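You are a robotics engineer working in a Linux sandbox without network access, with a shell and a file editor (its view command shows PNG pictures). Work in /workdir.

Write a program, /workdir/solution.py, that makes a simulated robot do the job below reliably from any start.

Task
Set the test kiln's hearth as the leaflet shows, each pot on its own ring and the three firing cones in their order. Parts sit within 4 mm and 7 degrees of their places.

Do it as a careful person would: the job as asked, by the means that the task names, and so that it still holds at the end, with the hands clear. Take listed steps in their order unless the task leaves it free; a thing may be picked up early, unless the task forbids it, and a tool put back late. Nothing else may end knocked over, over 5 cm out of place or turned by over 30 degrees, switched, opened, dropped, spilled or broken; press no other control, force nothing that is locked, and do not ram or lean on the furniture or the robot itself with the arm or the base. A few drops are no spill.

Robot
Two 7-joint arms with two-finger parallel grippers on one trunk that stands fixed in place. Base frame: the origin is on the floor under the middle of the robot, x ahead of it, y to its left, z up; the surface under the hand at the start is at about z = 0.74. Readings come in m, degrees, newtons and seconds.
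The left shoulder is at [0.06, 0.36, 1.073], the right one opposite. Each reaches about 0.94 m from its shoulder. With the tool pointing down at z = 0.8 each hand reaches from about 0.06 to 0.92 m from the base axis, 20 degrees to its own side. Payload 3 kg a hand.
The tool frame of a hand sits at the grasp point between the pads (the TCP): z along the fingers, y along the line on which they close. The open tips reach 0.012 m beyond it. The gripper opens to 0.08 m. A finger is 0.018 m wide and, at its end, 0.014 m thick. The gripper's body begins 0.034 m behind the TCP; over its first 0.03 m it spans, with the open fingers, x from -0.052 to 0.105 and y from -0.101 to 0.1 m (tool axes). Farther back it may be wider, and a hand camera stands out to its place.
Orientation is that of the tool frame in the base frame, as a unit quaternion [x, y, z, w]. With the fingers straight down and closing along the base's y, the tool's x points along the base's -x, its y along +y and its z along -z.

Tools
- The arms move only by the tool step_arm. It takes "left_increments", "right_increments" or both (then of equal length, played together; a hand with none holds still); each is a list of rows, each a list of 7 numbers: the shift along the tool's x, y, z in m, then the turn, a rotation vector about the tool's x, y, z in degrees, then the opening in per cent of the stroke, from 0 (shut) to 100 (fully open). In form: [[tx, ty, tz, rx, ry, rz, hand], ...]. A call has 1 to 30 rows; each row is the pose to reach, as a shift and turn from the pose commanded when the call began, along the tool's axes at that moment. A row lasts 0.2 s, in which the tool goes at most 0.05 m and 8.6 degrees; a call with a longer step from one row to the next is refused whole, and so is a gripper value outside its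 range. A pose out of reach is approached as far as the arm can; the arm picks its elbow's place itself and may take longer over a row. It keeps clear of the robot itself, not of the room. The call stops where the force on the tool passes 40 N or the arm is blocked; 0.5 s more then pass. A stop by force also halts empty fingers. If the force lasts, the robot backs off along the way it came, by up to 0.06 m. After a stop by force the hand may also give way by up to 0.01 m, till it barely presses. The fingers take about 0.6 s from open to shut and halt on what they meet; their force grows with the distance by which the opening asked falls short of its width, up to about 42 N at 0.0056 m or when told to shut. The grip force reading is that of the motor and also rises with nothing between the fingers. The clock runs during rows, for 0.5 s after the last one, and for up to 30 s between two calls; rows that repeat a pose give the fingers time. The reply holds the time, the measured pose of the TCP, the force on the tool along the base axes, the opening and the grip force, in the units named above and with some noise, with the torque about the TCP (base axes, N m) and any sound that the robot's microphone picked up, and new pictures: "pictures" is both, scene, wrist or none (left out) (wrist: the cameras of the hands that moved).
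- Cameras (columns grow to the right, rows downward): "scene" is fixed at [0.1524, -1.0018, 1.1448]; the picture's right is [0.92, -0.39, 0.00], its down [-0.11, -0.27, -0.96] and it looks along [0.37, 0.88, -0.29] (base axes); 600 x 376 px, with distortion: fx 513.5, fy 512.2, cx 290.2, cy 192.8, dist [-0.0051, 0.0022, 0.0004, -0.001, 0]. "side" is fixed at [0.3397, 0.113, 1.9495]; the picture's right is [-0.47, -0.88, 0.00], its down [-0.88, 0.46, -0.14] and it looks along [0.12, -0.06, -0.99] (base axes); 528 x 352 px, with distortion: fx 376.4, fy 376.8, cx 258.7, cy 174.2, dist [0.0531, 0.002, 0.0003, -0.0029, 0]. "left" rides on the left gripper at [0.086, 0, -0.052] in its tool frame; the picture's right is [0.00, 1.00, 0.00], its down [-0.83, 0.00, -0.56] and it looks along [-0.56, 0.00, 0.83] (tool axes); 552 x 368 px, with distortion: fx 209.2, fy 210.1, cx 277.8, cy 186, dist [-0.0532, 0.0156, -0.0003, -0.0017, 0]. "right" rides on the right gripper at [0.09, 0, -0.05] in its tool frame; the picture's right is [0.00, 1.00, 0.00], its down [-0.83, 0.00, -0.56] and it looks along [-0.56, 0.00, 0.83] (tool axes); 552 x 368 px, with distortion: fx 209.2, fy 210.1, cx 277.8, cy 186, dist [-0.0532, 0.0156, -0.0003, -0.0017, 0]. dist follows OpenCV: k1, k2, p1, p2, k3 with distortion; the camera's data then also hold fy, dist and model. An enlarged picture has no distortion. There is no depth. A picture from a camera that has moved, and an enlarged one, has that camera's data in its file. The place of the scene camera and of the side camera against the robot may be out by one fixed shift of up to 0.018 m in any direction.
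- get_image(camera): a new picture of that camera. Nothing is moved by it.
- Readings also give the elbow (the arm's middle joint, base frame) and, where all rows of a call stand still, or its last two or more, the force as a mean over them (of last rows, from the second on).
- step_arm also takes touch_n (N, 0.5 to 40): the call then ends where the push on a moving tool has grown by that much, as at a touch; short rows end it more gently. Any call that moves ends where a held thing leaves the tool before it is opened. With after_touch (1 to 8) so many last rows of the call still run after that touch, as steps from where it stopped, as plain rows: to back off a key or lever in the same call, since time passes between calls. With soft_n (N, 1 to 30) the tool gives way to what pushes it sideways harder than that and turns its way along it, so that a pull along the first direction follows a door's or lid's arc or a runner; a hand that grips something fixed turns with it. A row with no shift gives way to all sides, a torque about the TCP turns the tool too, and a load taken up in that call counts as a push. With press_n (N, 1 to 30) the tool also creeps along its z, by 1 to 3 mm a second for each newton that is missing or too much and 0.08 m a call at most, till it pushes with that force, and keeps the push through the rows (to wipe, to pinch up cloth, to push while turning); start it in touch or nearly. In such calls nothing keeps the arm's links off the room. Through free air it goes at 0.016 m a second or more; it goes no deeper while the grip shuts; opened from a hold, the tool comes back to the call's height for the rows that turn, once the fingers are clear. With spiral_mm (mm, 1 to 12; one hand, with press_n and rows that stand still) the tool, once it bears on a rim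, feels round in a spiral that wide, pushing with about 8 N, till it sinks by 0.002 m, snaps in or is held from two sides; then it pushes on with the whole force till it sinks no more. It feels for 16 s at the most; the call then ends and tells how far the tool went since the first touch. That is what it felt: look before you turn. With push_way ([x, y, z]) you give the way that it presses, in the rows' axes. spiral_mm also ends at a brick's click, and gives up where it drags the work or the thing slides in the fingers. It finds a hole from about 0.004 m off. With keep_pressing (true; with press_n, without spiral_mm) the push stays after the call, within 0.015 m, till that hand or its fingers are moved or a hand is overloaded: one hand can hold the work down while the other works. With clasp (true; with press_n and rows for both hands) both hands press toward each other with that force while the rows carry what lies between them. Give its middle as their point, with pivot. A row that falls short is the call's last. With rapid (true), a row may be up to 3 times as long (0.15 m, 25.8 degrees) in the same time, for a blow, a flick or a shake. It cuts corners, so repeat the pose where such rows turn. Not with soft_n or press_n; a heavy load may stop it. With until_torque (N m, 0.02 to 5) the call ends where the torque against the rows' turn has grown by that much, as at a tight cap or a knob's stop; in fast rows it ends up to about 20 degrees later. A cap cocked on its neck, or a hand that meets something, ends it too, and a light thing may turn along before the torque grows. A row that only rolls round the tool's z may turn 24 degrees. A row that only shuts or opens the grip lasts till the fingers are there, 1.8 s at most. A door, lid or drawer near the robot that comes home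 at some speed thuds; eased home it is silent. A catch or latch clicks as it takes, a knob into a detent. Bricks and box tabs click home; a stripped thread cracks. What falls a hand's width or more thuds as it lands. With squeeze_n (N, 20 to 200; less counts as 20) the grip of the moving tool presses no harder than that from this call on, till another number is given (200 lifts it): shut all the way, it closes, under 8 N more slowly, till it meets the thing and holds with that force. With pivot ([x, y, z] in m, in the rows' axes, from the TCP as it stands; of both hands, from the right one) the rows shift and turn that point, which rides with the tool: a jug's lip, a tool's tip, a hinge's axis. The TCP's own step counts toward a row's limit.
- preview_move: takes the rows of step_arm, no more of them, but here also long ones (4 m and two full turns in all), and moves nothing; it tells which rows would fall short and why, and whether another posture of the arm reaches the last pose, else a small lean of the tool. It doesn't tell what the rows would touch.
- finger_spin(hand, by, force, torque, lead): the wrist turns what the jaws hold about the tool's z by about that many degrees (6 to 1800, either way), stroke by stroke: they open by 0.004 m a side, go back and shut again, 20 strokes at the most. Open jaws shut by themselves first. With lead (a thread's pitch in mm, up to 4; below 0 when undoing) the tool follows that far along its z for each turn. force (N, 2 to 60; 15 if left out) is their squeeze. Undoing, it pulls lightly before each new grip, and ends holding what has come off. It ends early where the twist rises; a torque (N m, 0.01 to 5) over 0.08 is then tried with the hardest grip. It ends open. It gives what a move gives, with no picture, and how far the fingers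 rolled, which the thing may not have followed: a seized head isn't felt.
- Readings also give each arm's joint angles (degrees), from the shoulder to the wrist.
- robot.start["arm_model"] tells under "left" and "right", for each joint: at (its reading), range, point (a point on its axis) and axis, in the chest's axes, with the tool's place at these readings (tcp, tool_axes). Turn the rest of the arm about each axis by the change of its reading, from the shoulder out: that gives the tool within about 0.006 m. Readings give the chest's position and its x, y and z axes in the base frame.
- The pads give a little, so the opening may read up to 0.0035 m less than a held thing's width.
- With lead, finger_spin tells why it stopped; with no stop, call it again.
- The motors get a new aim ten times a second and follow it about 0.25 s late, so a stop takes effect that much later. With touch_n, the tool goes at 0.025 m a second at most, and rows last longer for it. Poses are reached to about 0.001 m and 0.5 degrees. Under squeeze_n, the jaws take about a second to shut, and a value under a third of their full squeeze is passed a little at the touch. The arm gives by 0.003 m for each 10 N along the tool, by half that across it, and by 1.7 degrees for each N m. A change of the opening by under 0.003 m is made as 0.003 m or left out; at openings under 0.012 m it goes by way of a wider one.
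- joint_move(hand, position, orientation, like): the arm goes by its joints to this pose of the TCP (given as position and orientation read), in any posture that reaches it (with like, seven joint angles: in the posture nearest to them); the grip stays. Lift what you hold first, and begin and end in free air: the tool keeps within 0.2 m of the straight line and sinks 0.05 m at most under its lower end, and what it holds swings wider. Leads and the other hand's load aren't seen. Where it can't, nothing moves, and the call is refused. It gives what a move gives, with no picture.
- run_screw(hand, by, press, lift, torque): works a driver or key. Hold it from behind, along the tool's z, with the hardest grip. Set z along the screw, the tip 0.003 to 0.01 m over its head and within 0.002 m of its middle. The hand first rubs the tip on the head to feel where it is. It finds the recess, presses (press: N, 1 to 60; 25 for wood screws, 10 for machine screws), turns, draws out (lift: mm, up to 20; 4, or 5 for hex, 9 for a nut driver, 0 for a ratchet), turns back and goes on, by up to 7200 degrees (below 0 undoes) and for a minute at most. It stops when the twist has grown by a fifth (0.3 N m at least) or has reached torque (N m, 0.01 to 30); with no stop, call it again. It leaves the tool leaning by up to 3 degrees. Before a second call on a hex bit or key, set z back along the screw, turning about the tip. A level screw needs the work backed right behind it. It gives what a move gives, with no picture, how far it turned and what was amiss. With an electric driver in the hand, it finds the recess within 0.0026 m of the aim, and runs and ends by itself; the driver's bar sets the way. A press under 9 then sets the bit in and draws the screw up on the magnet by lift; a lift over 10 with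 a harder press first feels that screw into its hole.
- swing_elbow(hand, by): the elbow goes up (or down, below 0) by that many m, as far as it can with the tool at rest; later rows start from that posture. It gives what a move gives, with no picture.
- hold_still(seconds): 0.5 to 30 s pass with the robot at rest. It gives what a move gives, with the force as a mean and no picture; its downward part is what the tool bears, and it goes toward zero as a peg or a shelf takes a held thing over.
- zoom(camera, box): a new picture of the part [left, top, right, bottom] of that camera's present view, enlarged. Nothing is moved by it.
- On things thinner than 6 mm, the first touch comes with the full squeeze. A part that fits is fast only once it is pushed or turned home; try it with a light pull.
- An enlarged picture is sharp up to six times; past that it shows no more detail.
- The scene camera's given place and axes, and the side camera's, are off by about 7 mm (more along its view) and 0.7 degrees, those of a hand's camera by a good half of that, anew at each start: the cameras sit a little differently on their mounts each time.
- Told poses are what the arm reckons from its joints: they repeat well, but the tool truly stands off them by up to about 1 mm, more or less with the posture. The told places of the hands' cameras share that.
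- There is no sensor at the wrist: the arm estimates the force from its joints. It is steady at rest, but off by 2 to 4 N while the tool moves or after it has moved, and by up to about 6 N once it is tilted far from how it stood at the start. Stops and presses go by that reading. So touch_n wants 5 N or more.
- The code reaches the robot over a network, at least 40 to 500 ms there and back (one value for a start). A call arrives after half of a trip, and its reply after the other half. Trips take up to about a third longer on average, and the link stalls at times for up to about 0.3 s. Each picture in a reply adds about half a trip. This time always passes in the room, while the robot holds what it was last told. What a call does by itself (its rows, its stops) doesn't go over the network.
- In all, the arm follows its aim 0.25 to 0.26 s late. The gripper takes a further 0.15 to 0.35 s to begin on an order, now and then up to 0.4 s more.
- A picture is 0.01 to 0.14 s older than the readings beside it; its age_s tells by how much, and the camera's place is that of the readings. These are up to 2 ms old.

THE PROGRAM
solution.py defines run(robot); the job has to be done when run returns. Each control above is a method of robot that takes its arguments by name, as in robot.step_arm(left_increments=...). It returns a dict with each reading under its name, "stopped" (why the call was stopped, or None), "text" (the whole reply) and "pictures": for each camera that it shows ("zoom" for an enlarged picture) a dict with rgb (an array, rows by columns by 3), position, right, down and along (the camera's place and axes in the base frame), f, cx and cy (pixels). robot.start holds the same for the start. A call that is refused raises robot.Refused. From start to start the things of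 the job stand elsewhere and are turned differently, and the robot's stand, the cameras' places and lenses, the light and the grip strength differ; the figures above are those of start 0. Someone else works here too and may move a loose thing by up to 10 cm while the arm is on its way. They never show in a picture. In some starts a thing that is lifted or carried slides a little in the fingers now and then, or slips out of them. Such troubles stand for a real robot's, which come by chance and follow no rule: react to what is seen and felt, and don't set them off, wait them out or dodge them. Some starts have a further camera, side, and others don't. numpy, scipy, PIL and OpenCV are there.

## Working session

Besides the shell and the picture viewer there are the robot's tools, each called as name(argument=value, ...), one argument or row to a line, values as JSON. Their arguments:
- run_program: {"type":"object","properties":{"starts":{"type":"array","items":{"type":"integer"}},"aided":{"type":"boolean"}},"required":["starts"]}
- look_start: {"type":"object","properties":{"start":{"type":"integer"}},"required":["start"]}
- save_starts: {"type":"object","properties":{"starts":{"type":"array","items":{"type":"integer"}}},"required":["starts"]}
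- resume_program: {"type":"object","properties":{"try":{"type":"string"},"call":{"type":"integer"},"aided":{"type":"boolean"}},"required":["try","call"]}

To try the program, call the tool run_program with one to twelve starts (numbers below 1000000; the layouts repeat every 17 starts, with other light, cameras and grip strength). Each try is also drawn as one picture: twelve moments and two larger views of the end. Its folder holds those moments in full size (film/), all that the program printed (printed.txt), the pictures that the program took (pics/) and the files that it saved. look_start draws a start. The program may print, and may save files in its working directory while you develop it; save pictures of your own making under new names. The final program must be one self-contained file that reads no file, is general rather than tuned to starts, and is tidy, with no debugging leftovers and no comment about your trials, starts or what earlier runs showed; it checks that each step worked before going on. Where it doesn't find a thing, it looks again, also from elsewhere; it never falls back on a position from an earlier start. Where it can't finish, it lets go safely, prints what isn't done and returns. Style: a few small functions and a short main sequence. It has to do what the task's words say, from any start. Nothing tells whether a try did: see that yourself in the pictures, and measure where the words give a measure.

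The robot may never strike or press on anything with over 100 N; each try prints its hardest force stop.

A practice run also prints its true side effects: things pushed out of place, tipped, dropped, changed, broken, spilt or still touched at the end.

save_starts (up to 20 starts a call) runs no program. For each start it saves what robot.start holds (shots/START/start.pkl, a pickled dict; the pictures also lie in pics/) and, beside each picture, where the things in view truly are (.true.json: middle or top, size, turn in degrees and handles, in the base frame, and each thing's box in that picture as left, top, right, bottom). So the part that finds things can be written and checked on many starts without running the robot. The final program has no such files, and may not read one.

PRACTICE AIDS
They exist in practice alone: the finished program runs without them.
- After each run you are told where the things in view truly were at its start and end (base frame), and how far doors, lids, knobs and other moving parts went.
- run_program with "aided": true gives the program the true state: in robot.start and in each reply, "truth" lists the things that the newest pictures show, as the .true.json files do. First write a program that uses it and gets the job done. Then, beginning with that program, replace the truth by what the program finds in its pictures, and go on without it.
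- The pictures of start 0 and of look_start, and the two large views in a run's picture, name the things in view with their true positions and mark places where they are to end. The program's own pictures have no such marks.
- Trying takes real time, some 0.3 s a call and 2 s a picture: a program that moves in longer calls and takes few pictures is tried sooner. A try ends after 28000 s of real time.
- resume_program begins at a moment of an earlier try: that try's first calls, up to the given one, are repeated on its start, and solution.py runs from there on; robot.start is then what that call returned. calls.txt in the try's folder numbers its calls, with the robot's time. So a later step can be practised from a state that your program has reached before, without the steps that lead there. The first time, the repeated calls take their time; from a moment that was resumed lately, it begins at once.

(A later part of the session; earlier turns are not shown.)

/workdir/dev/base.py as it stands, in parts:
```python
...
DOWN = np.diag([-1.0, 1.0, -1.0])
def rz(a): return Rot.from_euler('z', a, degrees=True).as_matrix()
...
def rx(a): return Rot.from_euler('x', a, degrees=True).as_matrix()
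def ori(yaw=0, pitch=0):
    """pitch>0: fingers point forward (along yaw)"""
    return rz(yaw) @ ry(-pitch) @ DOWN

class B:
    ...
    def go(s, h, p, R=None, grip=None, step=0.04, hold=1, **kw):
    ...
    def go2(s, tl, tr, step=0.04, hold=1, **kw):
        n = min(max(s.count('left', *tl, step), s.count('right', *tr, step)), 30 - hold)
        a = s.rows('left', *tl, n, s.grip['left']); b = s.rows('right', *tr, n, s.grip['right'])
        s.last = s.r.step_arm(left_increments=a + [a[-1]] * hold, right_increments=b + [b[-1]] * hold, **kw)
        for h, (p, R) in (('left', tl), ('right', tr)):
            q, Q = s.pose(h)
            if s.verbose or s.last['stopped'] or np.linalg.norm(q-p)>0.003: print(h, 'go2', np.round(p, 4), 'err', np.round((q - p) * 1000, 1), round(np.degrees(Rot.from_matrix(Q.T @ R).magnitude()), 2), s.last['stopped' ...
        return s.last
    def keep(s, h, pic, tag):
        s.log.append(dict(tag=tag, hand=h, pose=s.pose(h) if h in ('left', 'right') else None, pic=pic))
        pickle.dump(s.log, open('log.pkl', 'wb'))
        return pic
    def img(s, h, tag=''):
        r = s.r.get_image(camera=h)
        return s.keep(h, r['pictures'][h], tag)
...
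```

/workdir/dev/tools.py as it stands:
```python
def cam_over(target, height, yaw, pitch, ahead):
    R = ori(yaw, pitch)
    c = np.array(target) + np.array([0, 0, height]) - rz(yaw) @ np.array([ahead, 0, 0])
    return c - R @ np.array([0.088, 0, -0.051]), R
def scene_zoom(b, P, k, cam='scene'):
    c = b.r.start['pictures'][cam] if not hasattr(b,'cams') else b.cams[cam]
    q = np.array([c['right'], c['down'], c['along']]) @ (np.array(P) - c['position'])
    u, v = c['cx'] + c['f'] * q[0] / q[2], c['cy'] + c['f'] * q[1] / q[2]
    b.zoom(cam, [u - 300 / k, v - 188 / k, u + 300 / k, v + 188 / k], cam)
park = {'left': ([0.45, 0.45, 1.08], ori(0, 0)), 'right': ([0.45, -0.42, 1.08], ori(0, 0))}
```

```bash
cd /workdir; cat dev/vis0.py; cat dev/meas.py; cat dev/mont.py; cat dev/cal1.py; ls runs; ls runs/010_start0 runs/010_start0/*
```

```text
import numpy as np, cv2, pickle
from scipy.spatial.transform import Rotation as Rot
from scipy.optimize import least_squares
from scipy.ndimage import map_coordinates, gaussian_filter1d
def camRT(pic, corr=None):
    A = np.array([pic['right'], pic['down'], pic['along']], float).T
    U,_,V=np.linalg.svd(A);A=U@V
    c = np.array(pic['position'], float)
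    if corr is not None:
        c = c + A @ corr[:3]; A = A @ Rot.from_rotvec(corr[3:6]).as_matrix()
    return c, A
def proj(pic, P, corr=None):
    c, A = camRT(pic, corr)
    q = (np.asarray(P) - c) @ A
    x,y=q[...,0]/q[...,2],q[...,1]/q[...,2]
    if 'dist' in pic:
        k1,k2,p1,p2,_=pic['dist'];r=x*x+y*y;g=1+k1*r+k2*r*r
        x,y=x*g+2*p1*x*y+p2*(r+2*x*x),y*g+p1*(r+2*y*y)+2*p2*x*y
    return np.stack([pic['cx'] + pic['f'] * x, pic['cy'] + pic.get('fy',pic['f']) * y], -1)
def back(pic, uv, z, corr=None):
    c, A = camRT(pic, corr); uv=np.asarray(uv,float)
    d = np.stack([(uv[...,0]-pic['cx'])/pic['f'], (uv[...,1]-pic['cy'])/pic['f'], np.ones(uv.shape[:-1])], -1) @ A.T
    return c + d * ((z - c[2]) / d[...,2:3])
def top(pic, x0, x1, y0, y1, z, res=0.0005, corr=None):
    X, Y = np.meshgrid(np.arange(x1, x0, -res), np.arange(y1, y0, -res), indexing='ij')
    uv = proj(pic, np.stack([X, Y, X * 0 + z], -1), corr).astype(np.float32)
    return cv2.remap(pic['rgb'], uv[..., 0], uv[..., 1], cv2.INTER_LINEAR)
import sys; sys.path.insert(0,'dev')
from vis0 import *
np.set_printoptions(suppress=True,precision=2,linewidth=150)
CR=np.r_[-0.00292,0.00945,0.001,np.radians([0.34,-0.08,0.4])]
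CL=np.r_[-0.00247,0.00208,0.002,np.radians([0.12,0.32,-0.47])]
def cor(v): return CL if v['hand']=='left' else (CR if v['hand']=='right' else None)
def plane(v,o,ex,ey,xr,yr,res,step=0.01):
    X,Y=np.meshgrid(np.arange(xr[0],xr[1],res),np.arange(yr[1],yr[0],-res))
    uv=proj(v['pic'],np.array(o)+X[...,None]*ex+Y[...,None]*ey,cor(v)).astype(np.float32)
    im=cv2.remap(v['pic']['rgb'],uv[...,0],uv[...,1],cv2.INTER_CUBIC)
    im=(255*(im/255.)**0.75).astype(np.uint8)
    ov=im.copy()
    for x in np.arange(np.ceil(xr[0]/step),xr[1]/step)*step:
        u=int(round((x-xr[0])/res));cv2.line(ov,(u,0),(u,9999),(255,255,255),1);cv2.putText(im,'%d'%round(x*1000),(u+1,10),0,0.33,(255,255,0))
    for y in np.arange(np.ceil(yr[0]/step),yr[1]/step)*step:
        u=int(round((yr[1]-y)/res));cv2.line(ov,(0,u),(9999,u),(255,255,255),1);cv2.putText(im,'%d'%round(y*1000),(0,u-1),0,0.33,(255,255,0))
    return cv2.addWeighted(im,0.75,ov,0.25,0)
def save(ims,cols,out='/tmp/m.png'):
    h=max(i.shape[0] for i in ims);w=max(i.shape[1] for i in ims)
    W=np.zeros((h*((len(ims)+cols-1)//cols),w*cols,3),np.uint8)
    for k,i in enumerate(ims): W[h*(k//cols):h*(k//cols)+i.shape[0],w*(k%cols):w*(k%cols)+i.shape[1]]=i
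    cv2.imwrite(out,W[...,::-1])
def edgefit(views,model,x0,rng=0.0015,dark=False,iters=4):
    """model(x)->points,normals (3D)"""
    x=np.array(x0,float)
    for it in range(iters):
        T=[]
        P,N=model(x)
        for v in views:
            pic=v['pic'];g=cv2.GaussianBlur(pic['rgb'].astype(np.float32),(0,0),0.7)
            s=np.linspace(-rng,rng,41)
            U=proj(pic,P[:,None]+s[:,None]*N[:,None],cor(v))
            pr=np.stack([map_coordinates(g[...,c],[U[...,1],U[...,0]],order=1) for c in range(3)],-1)
            sc=-gaussian_filter1d(pr[...,1],5,axis=1) if dark else np.linalg.norm(gaussian_filter1d(pr,2,axis=1,order=1),axis=2)
            k=sc.argmax(1);n=U[:,-1]-U[:,0];
            ok=(k>0)&(k<40)&(U[:,20,0]>3)&(U[:,20,0]<548)&(U[:,20,1]>3)&(U[:,20,1]<368)
            T.append((U[np.arange(len(P)),k],n/np.linalg.norm(n,axis=1)[:,None],ok))
        f=lambda x:np.concatenate([(((proj(v['pic'],model(x)[0],cor(v))-t)*n).sum(1))[ok] for v,(t,n,ok) in zip(views,T)])
        r=least_squares(f,x,loss='cauchy',f_scale=0.6,x_scale=0.001);x=r.x
    return x,np.median(abs(r.fun))
def circ(c,r,z,n=40):
    a=np.linspace(0,2*np.pi,n,endpoint=False);N=np.c_[np.cos(a),np.sin(a),0*a]
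    return np.r_[c[0],c[1],z]+r*N,N
def rect(c,yaw,hx,hy,z,n=20,fr=0.85):
    t=np.linspace(-fr,fr,n);o=np.ones(n)
    P=np.r_[np.c_[hx*o,hy*t],np.c_[-hx*o,hy*t],np.c_[hx*t,hy*o],np.c_[hx*t,-hy*o]]
    N=np.r_[np.c_[o,0*o],np.c_[-o,0*o],np.c_[0*o,o],np.c_[0*o,-o]]
    R=np.array([[np.cos(yaw),-np.sin(yaw)],[np.sin(yaw),np.cos(yaw)]])
    return np.c_[P@R.T+c,np.full(4*n,z)],np.c_[N@R.T,np.zeros(4*n)]
def loc(p,c,yaw):
    R=np.array([[np.cos(yaw),-np.sin(yaw)],[np.sin(yaw),np.cos(yaw)]]);return (np.array(p[:2])-c)@R*1000
if __name__=='__main__':
    L=pickle.load(open('runs/006_start0/log.pkl','rb'));L5=pickle.load(open('runs/005_start0/log.pkl','rb'))
    G=lambda t,L=L:[l for l in L if l['tag']==t]
    V=G('top')[:1]
    x,e=edgefit(V,lambda x:rect(x[:2],x[2],x[3],x[4],0.783),[0.62,-0.265,0,0.082,0.1],0.003);print('top',x*1000,e);c,yaw=x[:2],x[2]
    for p in [(0.062,0.08),(0.062,-0.08),(-0.062,0)]:
        h,e=edgefit(V,lambda x:circ(x[:2],x[2],0.783),[*(c+p),0.007],0.003);print(' hole',loc(h,c,yaw),h[2]*1000,e)
    h,e=edgefit(V,lambda x:circ(x[:2],x[2],0.783),[*(c+(-0.024,0.05)),0.027],0.004,True);print(' ring',loc(h,c,yaw),h[2]*1000,e)
    h,e=edgefit(V,lambda x:rect(x[:2],x[2],x[3],x[4],0.783,fr=0.7),[*(c+(0.0,-0.04)),0,0.02,0.042],0.004,True);print(' rect',loc(h,c,yaw),np.degrees(h[2]-yaw),h[3:]*1000,e)
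    V=G('mid')[:1]
    x,e=edgefit(V,lambda x:rect(x[:2],x[2],x[3],x[4],0.783),[0.577,0.236,0.05,0.082,0.1],0.003);print('mid',x*1000,e);c,yaw=x[:2],x[2]
    R=np.array([[np.cos(yaw),-np.sin(yaw)],[np.sin(yaw),np.cos(yaw)]])
    for p in [(0.062,0.08),(0.062,-0.08),(-0.062,0)]:
        h,e=edgefit(V,lambda x:circ(x[:2],x[2],0.783),[*(c+R@p),0.007],0.003);print(' hole',loc(h,c,yaw),h[2]*1000,e)
    for p in [(0.046,0),(-0.045,0.064),(-0.045,-0.064)]:
        h,e=edgefit(V,lambda x:circ(x[:2],x[2],0.783),[*(c+R@p),0.026],0.004,True);print(' ring',loc(h,c,yaw),h[2]*1000,e)
    V=[G('hearth',L5)[i] for i in (0,5)]
    x,e=edgefit(V,lambda x:rect(x[:2],x[2],x[3],x[4],0.7805),[0.585,0,0,0.1,0.115],0.003);print('hearth',x*1000,e);c,yaw=x[:2],x[2]
    for p in [(0.046,0),(-0.045,0.064),(-0.045,-0.064)]:
        h,e=edgefit(V,lambda x:circ(x[:2],x[2],0.7805),[*(c+p),0.0255],0.004,True);print(' ring',loc(h,c,yaw),h[2]*1000,e)
    ims=[plane(V[0],[*c,0.7805],np.array([0,-1,0]),np.array([1,0,0]),(-.12,.12),(-.11,.11),0.0004)]
    for v in G('rack')[:2]: ims.append(plane(v,[0.43,-0.06,0.756],np.array([0,-1,0]),np.array([1,0,0]),(-.075,.075),(-.06,.06),0.00025))
    for v in G('holder'): ims.append(plane(v,[0.385,0.07,0.756],np.array([0,-1,0]),np.array([1,0,0]),(-.05,.05),(-.05,.05),0.0002))
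    save(ims,3)
import sys,glob
from PIL import Image, ImageDraw
def mont(files,out='/tmp/m.png',cols=3,rot=True,scale=1):
    ims=[]
    for f in files:
        im=Image.open(f).convert('RGB')
        if rot and 'scene' not in f and 'side' not in f and 'film' not in f and im.size[0]==552: im=im.rotate(180)
        if scale!=1: im=im.resize((int(im.size[0]*scale),int(im.size[1]*scale)),Image.LANCZOS)
        ImageDraw.Draw(im).text((3,3),'/'.join(f.split('/')[-3::2]),fill=(255,255,0))
        ims.append(im)
    w=max(i.size[0] for i in ims);h=max(i.size[1] for i in ims)
    W=Image.new('RGB',(w*min(cols,len(ims)),h*((len(ims)+cols-1)//cols)))
    for k,im in enumerate(ims): W.paste(im,(w*(k%cols),h*(k//cols)))
    W.save(out)
if __name__=='__main__':
    a=sys.argv[1:]
    kw={}
    while a[0].startswith('-'):
        k=a.pop(0)
        if k=='-c': kw['cols']=int(a.pop(0))
        if k=='-s': kw['scale']=float(a.pop(0))
        if k=='-o': kw['out']=a.pop(0)
        if k=='-n': kw['rot']=False
    mont(a,**kw)
import sys; sys.path.insert(0,'dev')
from vis0 import *
np.set_printoptions(suppress=True,precision=2,linewidth=150)
obs=pickle.load(open('/tmp/obs.pkl','rb'))
a=np.linspace(0,2*np.pi,48,endpoint=False)
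O=[]
for v,c,uv,w in obs:
    pic=v['pic'];g=cv2.GaussianBlur(pic['rgb'][...,1].astype(np.float32),(0,0),0.6)
    rr=np.arange(0.022,0.030,0.0001)
    P=np.stack([c[0]+np.cos(a)[:,None]*rr,c[1]+np.sin(a)[:,None]*rr,0*a[:,None]*rr+0.772],-1)
    U=proj(pic,P); prof=gaussian_filter1d(map_coordinates(g,[U[...,1],U[...,0]],order=1),4,axis=1)
    k=prof.argmin(1); pts=U[np.arange(len(a)),k]
    idx=0 if c[0]>0.6 else (1 if c[1]>0 else 2)
    O.append((v,idx,pts))
def res(x,hands,per=False):
    out=[]
    for v,idx,pts in O:
        if v['hand'] not in hands: continue
        corr=x[8:14] if v['hand']=='left' else x[14:20]
        P=back(v['pic'],pts,x[6],corr)[:,:2]
        d=P-x[2*idx:2*idx+2]
        if per: print(v['hand'],idx,(d.mean(0)*1000),(np.linalg.norm(d,axis=1).mean()-x[7])*1000)
        out.append((np.linalg.norm(d,axis=1)-x[7])*1000)
    return np.r_[np.concatenate(out),x[8:]*10]
x0=np.r_[0.63,0,0.538,0.067,0.538,-0.064,0.772,0.026,np.zeros(12)]
for hands in (['left'],['right'],['left','right']):
    s=least_squares(res,x0,args=(hands,),loss='soft_l1',f_scale=0.5,x_scale=0.001);x=s.x
    print(hands,x[:8]*1000,'\n L',x[8:11]*1000,np.degrees(x[11:14]),'R',x[14:17]*1000,np.degrees(x[17:20]),s.fun.std())
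res(x,hands,True)
np.save('/tmp/cal_start0.npy',x)
002_start0
003_start0
004_start0
005_start0
006_start0
007_start0
007_start1
007_start2
007_start3
007_start4
007_start5
007_start6
007_start7
007_start8
008_start10
008_start11
008_start12
008_start13
008_start14
008_start15
008_start16
008_start9
009_start0
010_start0
runs/010_start0/calls.txt
runs/010_start0/film.png
runs/010_start0/log.pkl
runs/010_start0/printed.txt
runs/010_start0/solution.py

runs/010_start0:
calls.txt
film
film.png
log.pkl
pics
printed.txt
solution.py

runs/010_start0/film:
00_0s.png
01_6s.png
02_11s.png
03_11s.png
04_17s.png
05_23s.png
06_29s.png
07_35s.png
08_40s.png
09_40s.png
10_50s.png
11_50s.png

runs/010_start0/pics:
000_left.json
000_left.png
000_right.json
000_right.png
000_scene.json
000_scene.png
000_side.json
000_side.png
027_left.json
027_left.png
029_left.json
029_left.png
031_left.json
031_left.png
034_left.json
034_left.png
036_left.json
036_left.png
038_left.json
038_left.png
039_zoom.json
039_zoom.png
042_left.json
042_left.png
043_right.json
043_right.png
```

```bash
cd /workdir; python3 dev/mont.py -n -c 2 -s 1.4 start0/pics/000_scene.png start0/pics/000_side.png shots/3/pics/000_scene.png shots/7/pics/000_scene.png; ls shots/3 shots/3/pics; cat runs/010_start0/printed.txt | tail -30; cat shots/0/pics/000_scene.true.json | head -c 1500
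```

```text
shots/3:
pics
start.pkl

shots/3/pics:
000_left.json
000_left.png
000_left.true.json
000_right.json
000_right.png
000_right.true.json
000_scene.json
000_scene.png
000_scene.true.json
000_side.json
000_side.png
000_side.true.json
left go [0.68   0.42   0.7639] err [ 0.9 -0.2  9.3] 0.41 stopped in row 10 (left hand): the force on the tool changed by as much as was asked; the commanded pose now lies on the row's line, as far along as the tool got [0.4, -2.4, 4.9] 0.0161 [-19.9, 46.0, 6.6, 98.1, 41.6, 55.8, -44.8]
50 model 0.7788760375122953 touch [0.6809, 0.4198, 0.7732] [-0.001, 0.941, -0.339, -0.001]
left go [0.68   0.42   0.7882] err [0.6 0.3 9.2] 0.35 stopped in row 10 (left hand): the force on the tool changed by as much as was asked; the commanded pose now lies on the row's line, as far along as the tool got [-0.5, -3.2, 5.3] 0.0161 [-26.8, 48.9, 10.1, 93.3, 47.1, 69.0, -48.6]
35 model 0.8032327576372525 touch [0.6806, 0.4203, 0.7974] [-0.001, 0.888, -0.459, 0.0]
left go [0.68   0.42   0.8083] err [-0.3 -0.3 11. ] 0.4 stopped in row 9 (left hand): the force on the tool changed by as much as was asked; the commanded pose now lies on the row's line, as far along as the tool got [1.4, -3.0, 5.9] 0.0161 [-32.4, 53.5, 13.4, 88.1, 51.6, 81.6, -50.1]
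20 model 0.823280269826304 touch [0.6797, 0.4197, 0.8193] [-0.001, 0.821, -0.571, 0.001]
left go [0.68  0.42  0.826] err [-0.1  0.6 14. ] 0.32 stopped in row 7 (left hand): the force on the tool changed by as much as was asked; the commanded pose now lies on the row's line, as far along as the tool got [-0.6, -4.4, 3.7] 0.0161 [-38.2, 62.8, 18.0, 79.8, 57.1, 96.8, -49.3]
0 model 0.841 touch [0.6799, 0.4206, 0.84] [0.0, 0.709, -0.705, 0.0]
left go [0.5725 0.3523 0.9024] err [ 0.  -0.4  0.1] 0.45 None [-0.1, -2.5, 3.1] 0.0442 [-24.3, 14.2, 15.3, 130.1, 47.6, 52.3, -41.9]
left go [0.5715 0.3416 0.8054] err [ 0.5 -0.7 -0.8] 0.32 None [0.9, -2.3, 2.5] 0.0442 [-23.1, 27.8, 16.2, 127.9, 52.3, 42.8, -50.0]
left go [0.5725 0.3223 0.7824] err [-0.7 -0.1 -0.1] 0.28 None [0.6, -1.7, 3.2] 0.0442 [-21.7, 31.0, 17.4, 127.4, 54.4, 39.2, -51.3]
left go [0.5725 0.3223 0.7824] err [0.8 4.  3.6] 1.02 None [-0.8, 3.0, 11.3] 0.0185 [-22.5, 31.0, 17.3, 126.7, 54.0, 41.0, -51.7]
left go [0.5724 0.323  0.7988] err [-0.6 -2.6 -2.1] 0.22 None [1.3, 1.5, 5.3] 0.0134 [-26.5, 31.6, 19.1, 126.1, 57.7, 47.5, -55.6]
41.5 [-0.06, -0.07, 0.05]
left go [0.5725 0.3217 0.8167] err [-0.1 -0.7 -0.9] 0.5 None [1.1, -0.9, 3.3] 0.0098 [-30.6, 32.3, 20.1, 124.5, 59.4, 56.4, -57.9]
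42.0 [0.13, -0.06, -0.12]
left go [0.5727 0.3175 0.8318] err [-0.  -1.  -0.3] 0.21 None [0.6, -3.5, 2.0] 0.0077 [-34.2, 34.3, 21.4, 122.9, 61.6, 64.7, -60.1]
42.1 [0.35, -0.11, 0.1]
left go [0.5721 0.3299 0.899 ] err [  0.7  -2.9 -15.5] 5.35 stopped in row 11 (left hand): the held thing left the tool; the commanded pose is now the measured one [1.5, -4.4, 1.7] 0.0 [-41.3, 36.6, 23.3, 120.0, 64.2, 81.9, -61.3]
32.4 [0.22, -0.09, 0.03]
[1.1, -4.2, 1.7] [0.16, -0.1, 0.05] [{'name': 'three-ring kiln shelf', 'centre': [0.585, 0.22, 0.779], 'size': [0.2, 0.164, 0.008], 'yaw': -91.0, 'tilt': 0, 'foot_top_z': [0.775, 0.783]}]
{"time_s": 0.0, "things": [{"name": "tall kiln prop", "centre": [0.464, 0.43, 0.793], "size": [0.03, 0.03, 0.107], "yaw": 45.0, "tilt": 0, "foot_top_z": [0.74, 0.847], "box": [190, 139, 201, 175]}, {"name": "tall kiln prop", "centre": [0.464, 0.054, 0.793], "size": [0.03, 0.03, 0.107], "yaw": -160.0, "tilt": 0, "foot_top_z": [0.74, 0.847], "box": [228, 170, 242, 219]}, {"name": "tall kiln prop", "centre": [0.713, 0.093, 0.793], "size": [0.03, 0.03, 0.107], "yaw": -66.0, "tilt": 0, "foot_top_z": [0.74, 0.847], "box": [320, 157, 333, 194]}, {"name": "green bud bottle", "centre": [0.749, -0.073, 0.778], "size": [0.038, 0.038, 0.076], "yaw": 137.0, "tilt": 0, "foot_top_z": [0.74, 0.816], "box": [364, 185, 383, 218]}, {"name": "black bud bottle", "centre": [0.384, -0.342, 0.778], "size": [0.038, 0.038, 0.076], "yaw": 93.0, "tilt": 0, "foot_top_z": [0.74, 0.816], "box": [248, 257, 278, 311]}, {"name": "blue bud bottle", "centre": [0.475, -0.197, 0.778], "size": [0.038, 0.038, 0.076], "yaw": 37.0, "tilt": 0, "foot_top_z": [0.74, 0.816], "box": [269, 219, 295, 262]}, {"name": "three-ring kiln shelf", "centre": [0.577, 0.236, 0.779], "size": [0.2, 0.164, 0.008], "yaw":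 -87.0, "tilt": 0, "foot_top_z": [0.775, 0.783], "box": [214, 163, 301, 190]}, {"name": "short kiln prop", "centre": [0.799, 0.042, 0.779], "size": [0.03, 0.03, 0.079], "yaw": -106.0, "tilt": 0, "foot_top_z": [0.74, 0.819], "box": [360, 170, 373, 203]}, {"name": "short kiln prop", "centre": [0.441, 0.294, 0.779], "size":
```

View /tmp/m.png

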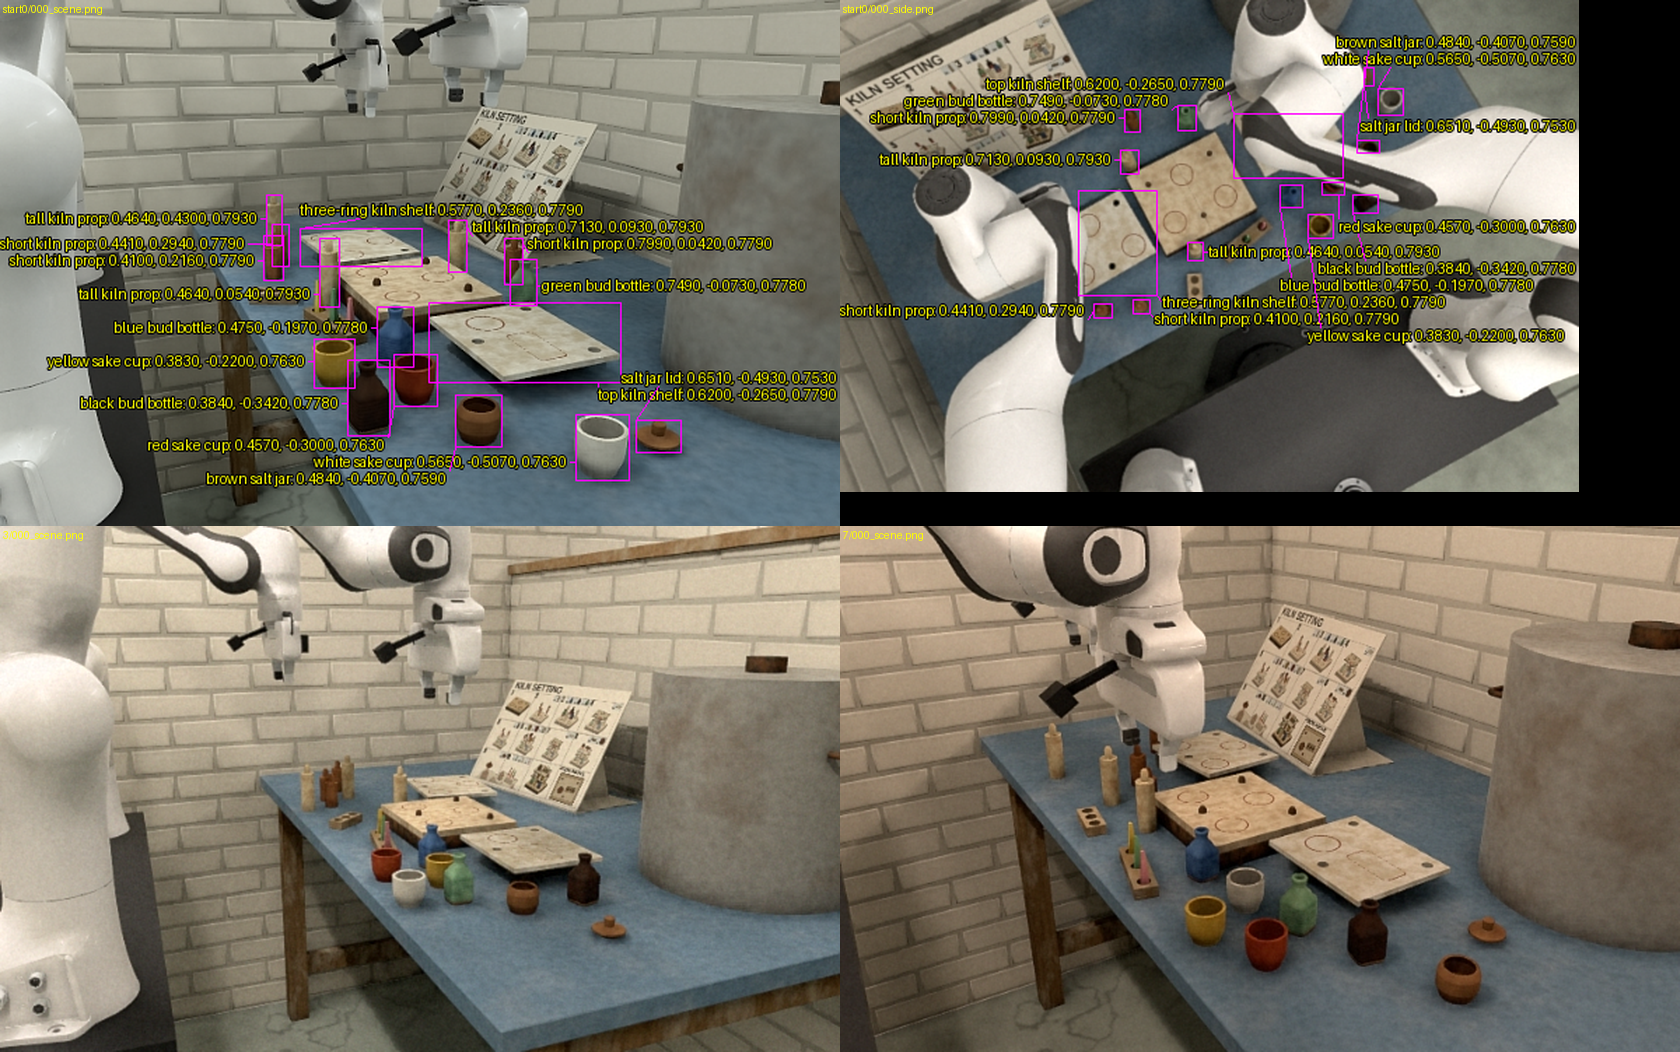

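```bash
cd /workdir; cat > dev/e2.py <<'EOF'
def run(robot):
    b = B(robot)
    b.go2(([0.60, 0.40, 1.0], ori(0, 0)), ([0.50, -0.12, 1.02], ori(35, 0)))
    S = rz(3); c = np.array([0.577, 0.236, 0.775]); edge = c + S @ [0, 0.1, 0]
    def pose(th, lift, bite, w, pivot=0.142):
        R = S @ rx(-(90 - th)) @ DOWN
        up = R[:, 1] * np.sign(R[2, 1])
        ph = np.radians(lift)
        e = edge + S @ [0, -pivot * (1 - np.cos(ph)), pivot * np.sin(ph)]
        return e + up * w / 2 + R[:, 2] * (bite - 0.012), R
    def rep(tag):
        r = robot.get_image(camera='left'); b.keep('left', r['pictures']['left'], tag)
        t = [t for t in r['truth'] if 'three' in t['name']]
        p, R = b.pose('left')
        s = ''
        if t:
            t = t[0]; s = (np.round(R.T @ (np.array(t['centre']) - p) * 1000, 1), t['centre'], t['yaw'], t['tilt'])
        print(tag, np.round(p, 4), 'th', round(np.degrees(np.arcsin(-R[2, 2])), 1), b.last['left_force'], b.last['left_moment'], b.last['left_opening'], b.last['left_finger_force'], s)
    p, R = pose(42, 0, 0.030, 0.070)
    up = R[:, 1] * np.sign(R[2, 1])
    b.go('left', p + [0, 0.03, 0.12], R, grip=94)
    b.go('left', p - 0.04 * R[:, 2], R, step=0.02)
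    b.go('left', p, R, step=0.01); rep('in')
    for th, lift, w in ((38, 3, 0.06), (33, 9, 0.045), (28, 15, 0.03), (23, 22, 0.016)):
        b.go('left', *pose(th, lift, 0.030, w), grip=w / 0.0008, step=0.004, hold=2); rep('lift')
    b.go('left', *pose(22, 22, 0.030, 0.008), grip=0, hold=5); rep('shut')
    p, R = pose(22, 22, 0.030, 0.008)
    b.go('left', p + [0, 0, 0.03], R, step=0.005); rep('up')
    b.go('left', p + [0, 0, 0.06], R, step=0.005); rep('up')
    p, R = pose(0, 0, 0.030, 0.008)
    b.go('left', p + [0, 0, 0.14], R, step=0.005); rep('level')
    scene_zoom(b, [0.57, 0.27, 0.88], 3)
    for k in range(2):
        b.last = robot.hold_still(seconds=10); rep('hold')
    b.go('left', p + [0, -0.1, 0.16], R, step=0.02); rep('move')
    b.go('left', p + [0, 0, 0.14], R, step=0.04); rep('move')
    b.img('right')
EOF
cat dev/base.py dev/tools.py dev/e2.py > solution.py
```

```text
(no output)
```

run_program(
  starts=[0],
  aided=true,
)

```text
start 0: the program ran to its end; ended at 48 s after 31 calls; force stops 0; side effects: ks shelf is still touched; picture: runs/011_start0/film.png
truly, at the start (base frame, m): tall kiln prop middle [0.464, 0.43, 0.793], turned 45.0 degrees; tall kiln prop middle [0.464, 0.054, 0.793], turned -160.0 degrees; tall kiln prop middle [0.713, 0.093, 0.793], turned -66.0 degrees; green bud bottle middle [0.749, -0.073, 0.778], turned 137.0 degrees; black bud bottle middle [0.384, -0.342, 0.778], turned 93.0 degrees; blue bud bottle middle [0.475, -0.197, 0.778], turned 37.0 degrees; three-ring kiln shelf middle [0.577, 0.236, 0.779], turned -87.0 degrees; short kiln prop middle [0.799, 0.042, 0.779], turned -106.0 degrees; short kiln prop middle [0.441, 0.294, 0.779], turned 46.0 degrees; short kiln prop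 middle [0.41, 0.216, 0.779], turned -105.0 degrees; white sake cup middle [0.565, -0.507, 0.763], turned 172.0 degrees; red sake cup middle [0.457, -0.3, 0.763], turned 154.0 degrees; yellow sake cup middle [0.383, -0.22, 0.763], turned 3.0 degrees; top kiln shelf middle [0.62, -0.265, 0.779], turned -90.0 degrees; brown salt jar middle [0.484, -0.407, 0.759], turned 88.0 degrees; salt jar lid middle [0.651, -0.493, 0.753], turned 178.0 degrees
truly, at the end (base frame, m): tall kiln prop middle [0.464, 0.43, 0.793], turned 45.0 degrees; tall kiln prop middle [0.464, 0.054, 0.793], turned -160.0 degrees; tall kiln prop middle [0.713, 0.093, 0.793], turned -66.0 degrees; green bud bottle middle [0.749, -0.073, 0.778], turned 137.0 degrees; black bud bottle middle [0.384, -0.342, 0.778], turned 93.0 degrees; blue bud bottle middle [0.475, -0.197, 0.778], turned 37.0 degrees; three-ring kiln shelf middle [0.578, 0.229, 0.918], turned -87.0 degrees; short kiln prop middle [0.799, 0.042, 0.779], turned -106.0 degrees; short kiln prop middle [0.441, 0.294, 0.779], turned 46.0 degrees; short kiln prop middle [0.41, 0.216, 0.779], turned -105.0 degrees; white sake cup middle [0.565, -0.507, 0.763], turned 172.0 degrees; red sake cup middle [0.457, -0.3, 0.763], turned 154.0 degrees; yellow sake cup middle [0.383, -0.22, 0.763], turned 3.0 degrees; top kiln shelf middle [0.62, -0.265, 0.779], turned -90.0 degrees; brown salt jar middle [0.484, -0.407, 0.759], turned 88.0 degrees; salt jar lid middle [0.651, -0.493, 0.753], turned 178.0 degrees
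in [0.574  0.2988 0.7895] th 42.0 [0.5, -2.5, 3.5] [0.56, 0.0, 0.0] 0.0749 0.0 (array([  0.4, -34.2,  53.8]), [0.577, 0.236, 0.779], -87.0, 0)
lift [0.574  0.304  0.7949] th 38.3 [0.4, -2.7, 2.9] [0.57, -0.13, 0.11] 0.06 0.1 (array([  0.8, -29.7,  63.3]), [0.577, 0.236, 0.779], -87.0, 0)
lift [0.5726 0.3066 0.8055] th 32.7 [0.8, -2.3, 1.2] [0.68, 0.05, -0.17] 0.0451 0.2 (array([ -0.9, -21.8,  73.6]), [0.577, 0.233, 0.784], -87.0, 6)
lift [0.5731 0.3082 0.8169] th 28.0 [0.9, -2.2, 2.2] [0.41, -0.17, -0.03] 0.0302 0.9 (array([  0.6, -12.6,  83.1]), [0.577, 0.229, 0.789], -87.0, 13)
lift [0.5737 0.306  0.8287] th 23.0 [0.4, -3.6, 2.1] [0.53, -0.06, 0.08] 0.0166 0.6 (array([-0.3,  0.2, 88.2]), [0.578, 0.225, 0.794], -87.0, 21)
shut [0.5734 0.307  0.8255] th 21.4 [-0.4, -4.0, 4.9] [0.16, -0.13, 0.26] 0.0079 41.9 (array([-0.6, -1.1, 88.9]), [0.578, 0.224, 0.794], -87.0, 21)
up [0.5733 0.3071 0.8541] th 22.7 [-0.3, -3.3, -1.5] [0.98, -0.09, 0.13] 0.0079 41.6 (array([-0.6, -0.2, 89. ]), [0.578, 0.225, 0.82], -87.0, 23)
up [0.5731 0.3074 0.886 ] th 21.9 [-0.3, -3.6, -0.8] [0.92, -0.09, 0.17] 0.0079 41.2 (array([-0.1, -0.1, 88.9]), [0.578, 0.225, 0.853], -86.0, 22)
level [0.5728 0.3177 0.9188] th 0.2 [1.9, -2.9, -2.0] [0.68, -0.12, 0.04] 0.0079 42.2 (array([-0.4, -0.5, 88.9]), [0.578, 0.229, 0.919], -87.0, 0)
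hold [0.5728 0.3177 0.9186] th 0.2 [1.9, -2.9, -2.0] [0.66, -0.13, 0.04] 0.0079 41.8 (array([-0.4,  0.3, 88.9]), [0.578, 0.229, 0.918], -87.0, 0)
hold [0.5728 0.3177 0.9186] th 0.2 [1.9, -2.8, -1.9] [0.69, -0.13, 0.05] 0.0079 42.0 (array([-0.4,  0.3, 88.9]), [0.578, 0.229, 0.918], -87.0, 0)
move [0.5725 0.2184 0.9399] th 0.2 [1.1, -3.7, -1.6] [0.74, -0.1, 0.1] 0.0079 41.9 (array([-0.7,  0.6, 88.6]), [0.578, 0.13, 0.939], -87.0, 0)
move [0.5729 0.3175 0.9174] th -0.2 [-1.3, -3.8, -1.1] [0.86, -0.21, 0.39] 0.0079 41.8 (array([-0.7,  0.7, 88.6]), [0.578, 0.229, 0.917], -87.0, 0)
```

```bash
cd /workdir; cat > dev/data.py <<'EOF'
import pickle, glob, numpy as np, cv2
def survey(s):
    d = 'runs/%s_start%d' % ('007' if s < 9 else '008', s)
    return pickle.load(open(d + '/log.pkl', 'rb')), pickle.load(open(d + '/truth.pkl', 'rb'))
def save(ims, cols, out='/tmp/m.png', scale=1):
    if scale != 1: ims = [cv2.resize(i, None, fx=scale, fy=scale, interpolation=cv2.INTER_AREA if scale < 1 else cv2.INTER_CUBIC) for i in ims]
    ims = [np.dstack([i] * 3) if i.ndim == 2 else i for i in ims]
    h = max(i.shape[0] for i in ims); w = max(i.shape[1] for i in ims)
    W = np.zeros((h * ((len(ims) + cols - 1) // cols), w * min(cols, len(ims)), 3), np.uint8)
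    for k, i in enumerate(ims): W[h * (k // cols):h * (k // cols) + i.shape[0], w * (k % cols):w * (k % cols) + i.shape[1]] = i
    cv2.imwrite(out, W[..., ::-1])
EOF
python3 - <<'EOF'
import sys; sys.path.insert(0,'dev')
from data import *
L,T=survey(7)
print(type(T), len(T)); print(T if not isinstance(T,list) else T[:2])
save([l['pic']['rgb'][::-1,::-1] for l in L],3)
print([(l['hand'],np.round(l['pose'][0],2)) for l in L])
EOF
```

```text
<class 'list'> 16
[{'name': 'tall kiln prop', 'centre': [0.605, 0.113, 0.793], 'size': [0.03, 0.03, 0.107], 'yaw': -6.0, 'tilt': 0, 'foot_top_z': [0.74, 0.847]}, {'name': 'tall kiln prop', 'centre': [0.554, 0.421, 0.793], 'size': [0.03, 0.03, 0.107], 'yaw': 174.0, 'tilt': 0, 'foot_top_z': [0.74, 0.847]}]
[('left', array([0.52, 0.4 , 1.08])), ('right', array([ 0.52, -0.12,  1.08])), ('left', array([0.64, 0.36, 1.08])), ('right', array([ 0.64, -0.16,  1.08])), ('left', array([0.64, 0.36, 1.08])), ('left', array([0.64, 0.12, 1.08])), ('right', array([ 0.64, -0.4 ,  1.08])), ('left', array([0.52, 0.1 , 1.08])), ('right', array([ 0.52, -0.44,  1.08]))]
```

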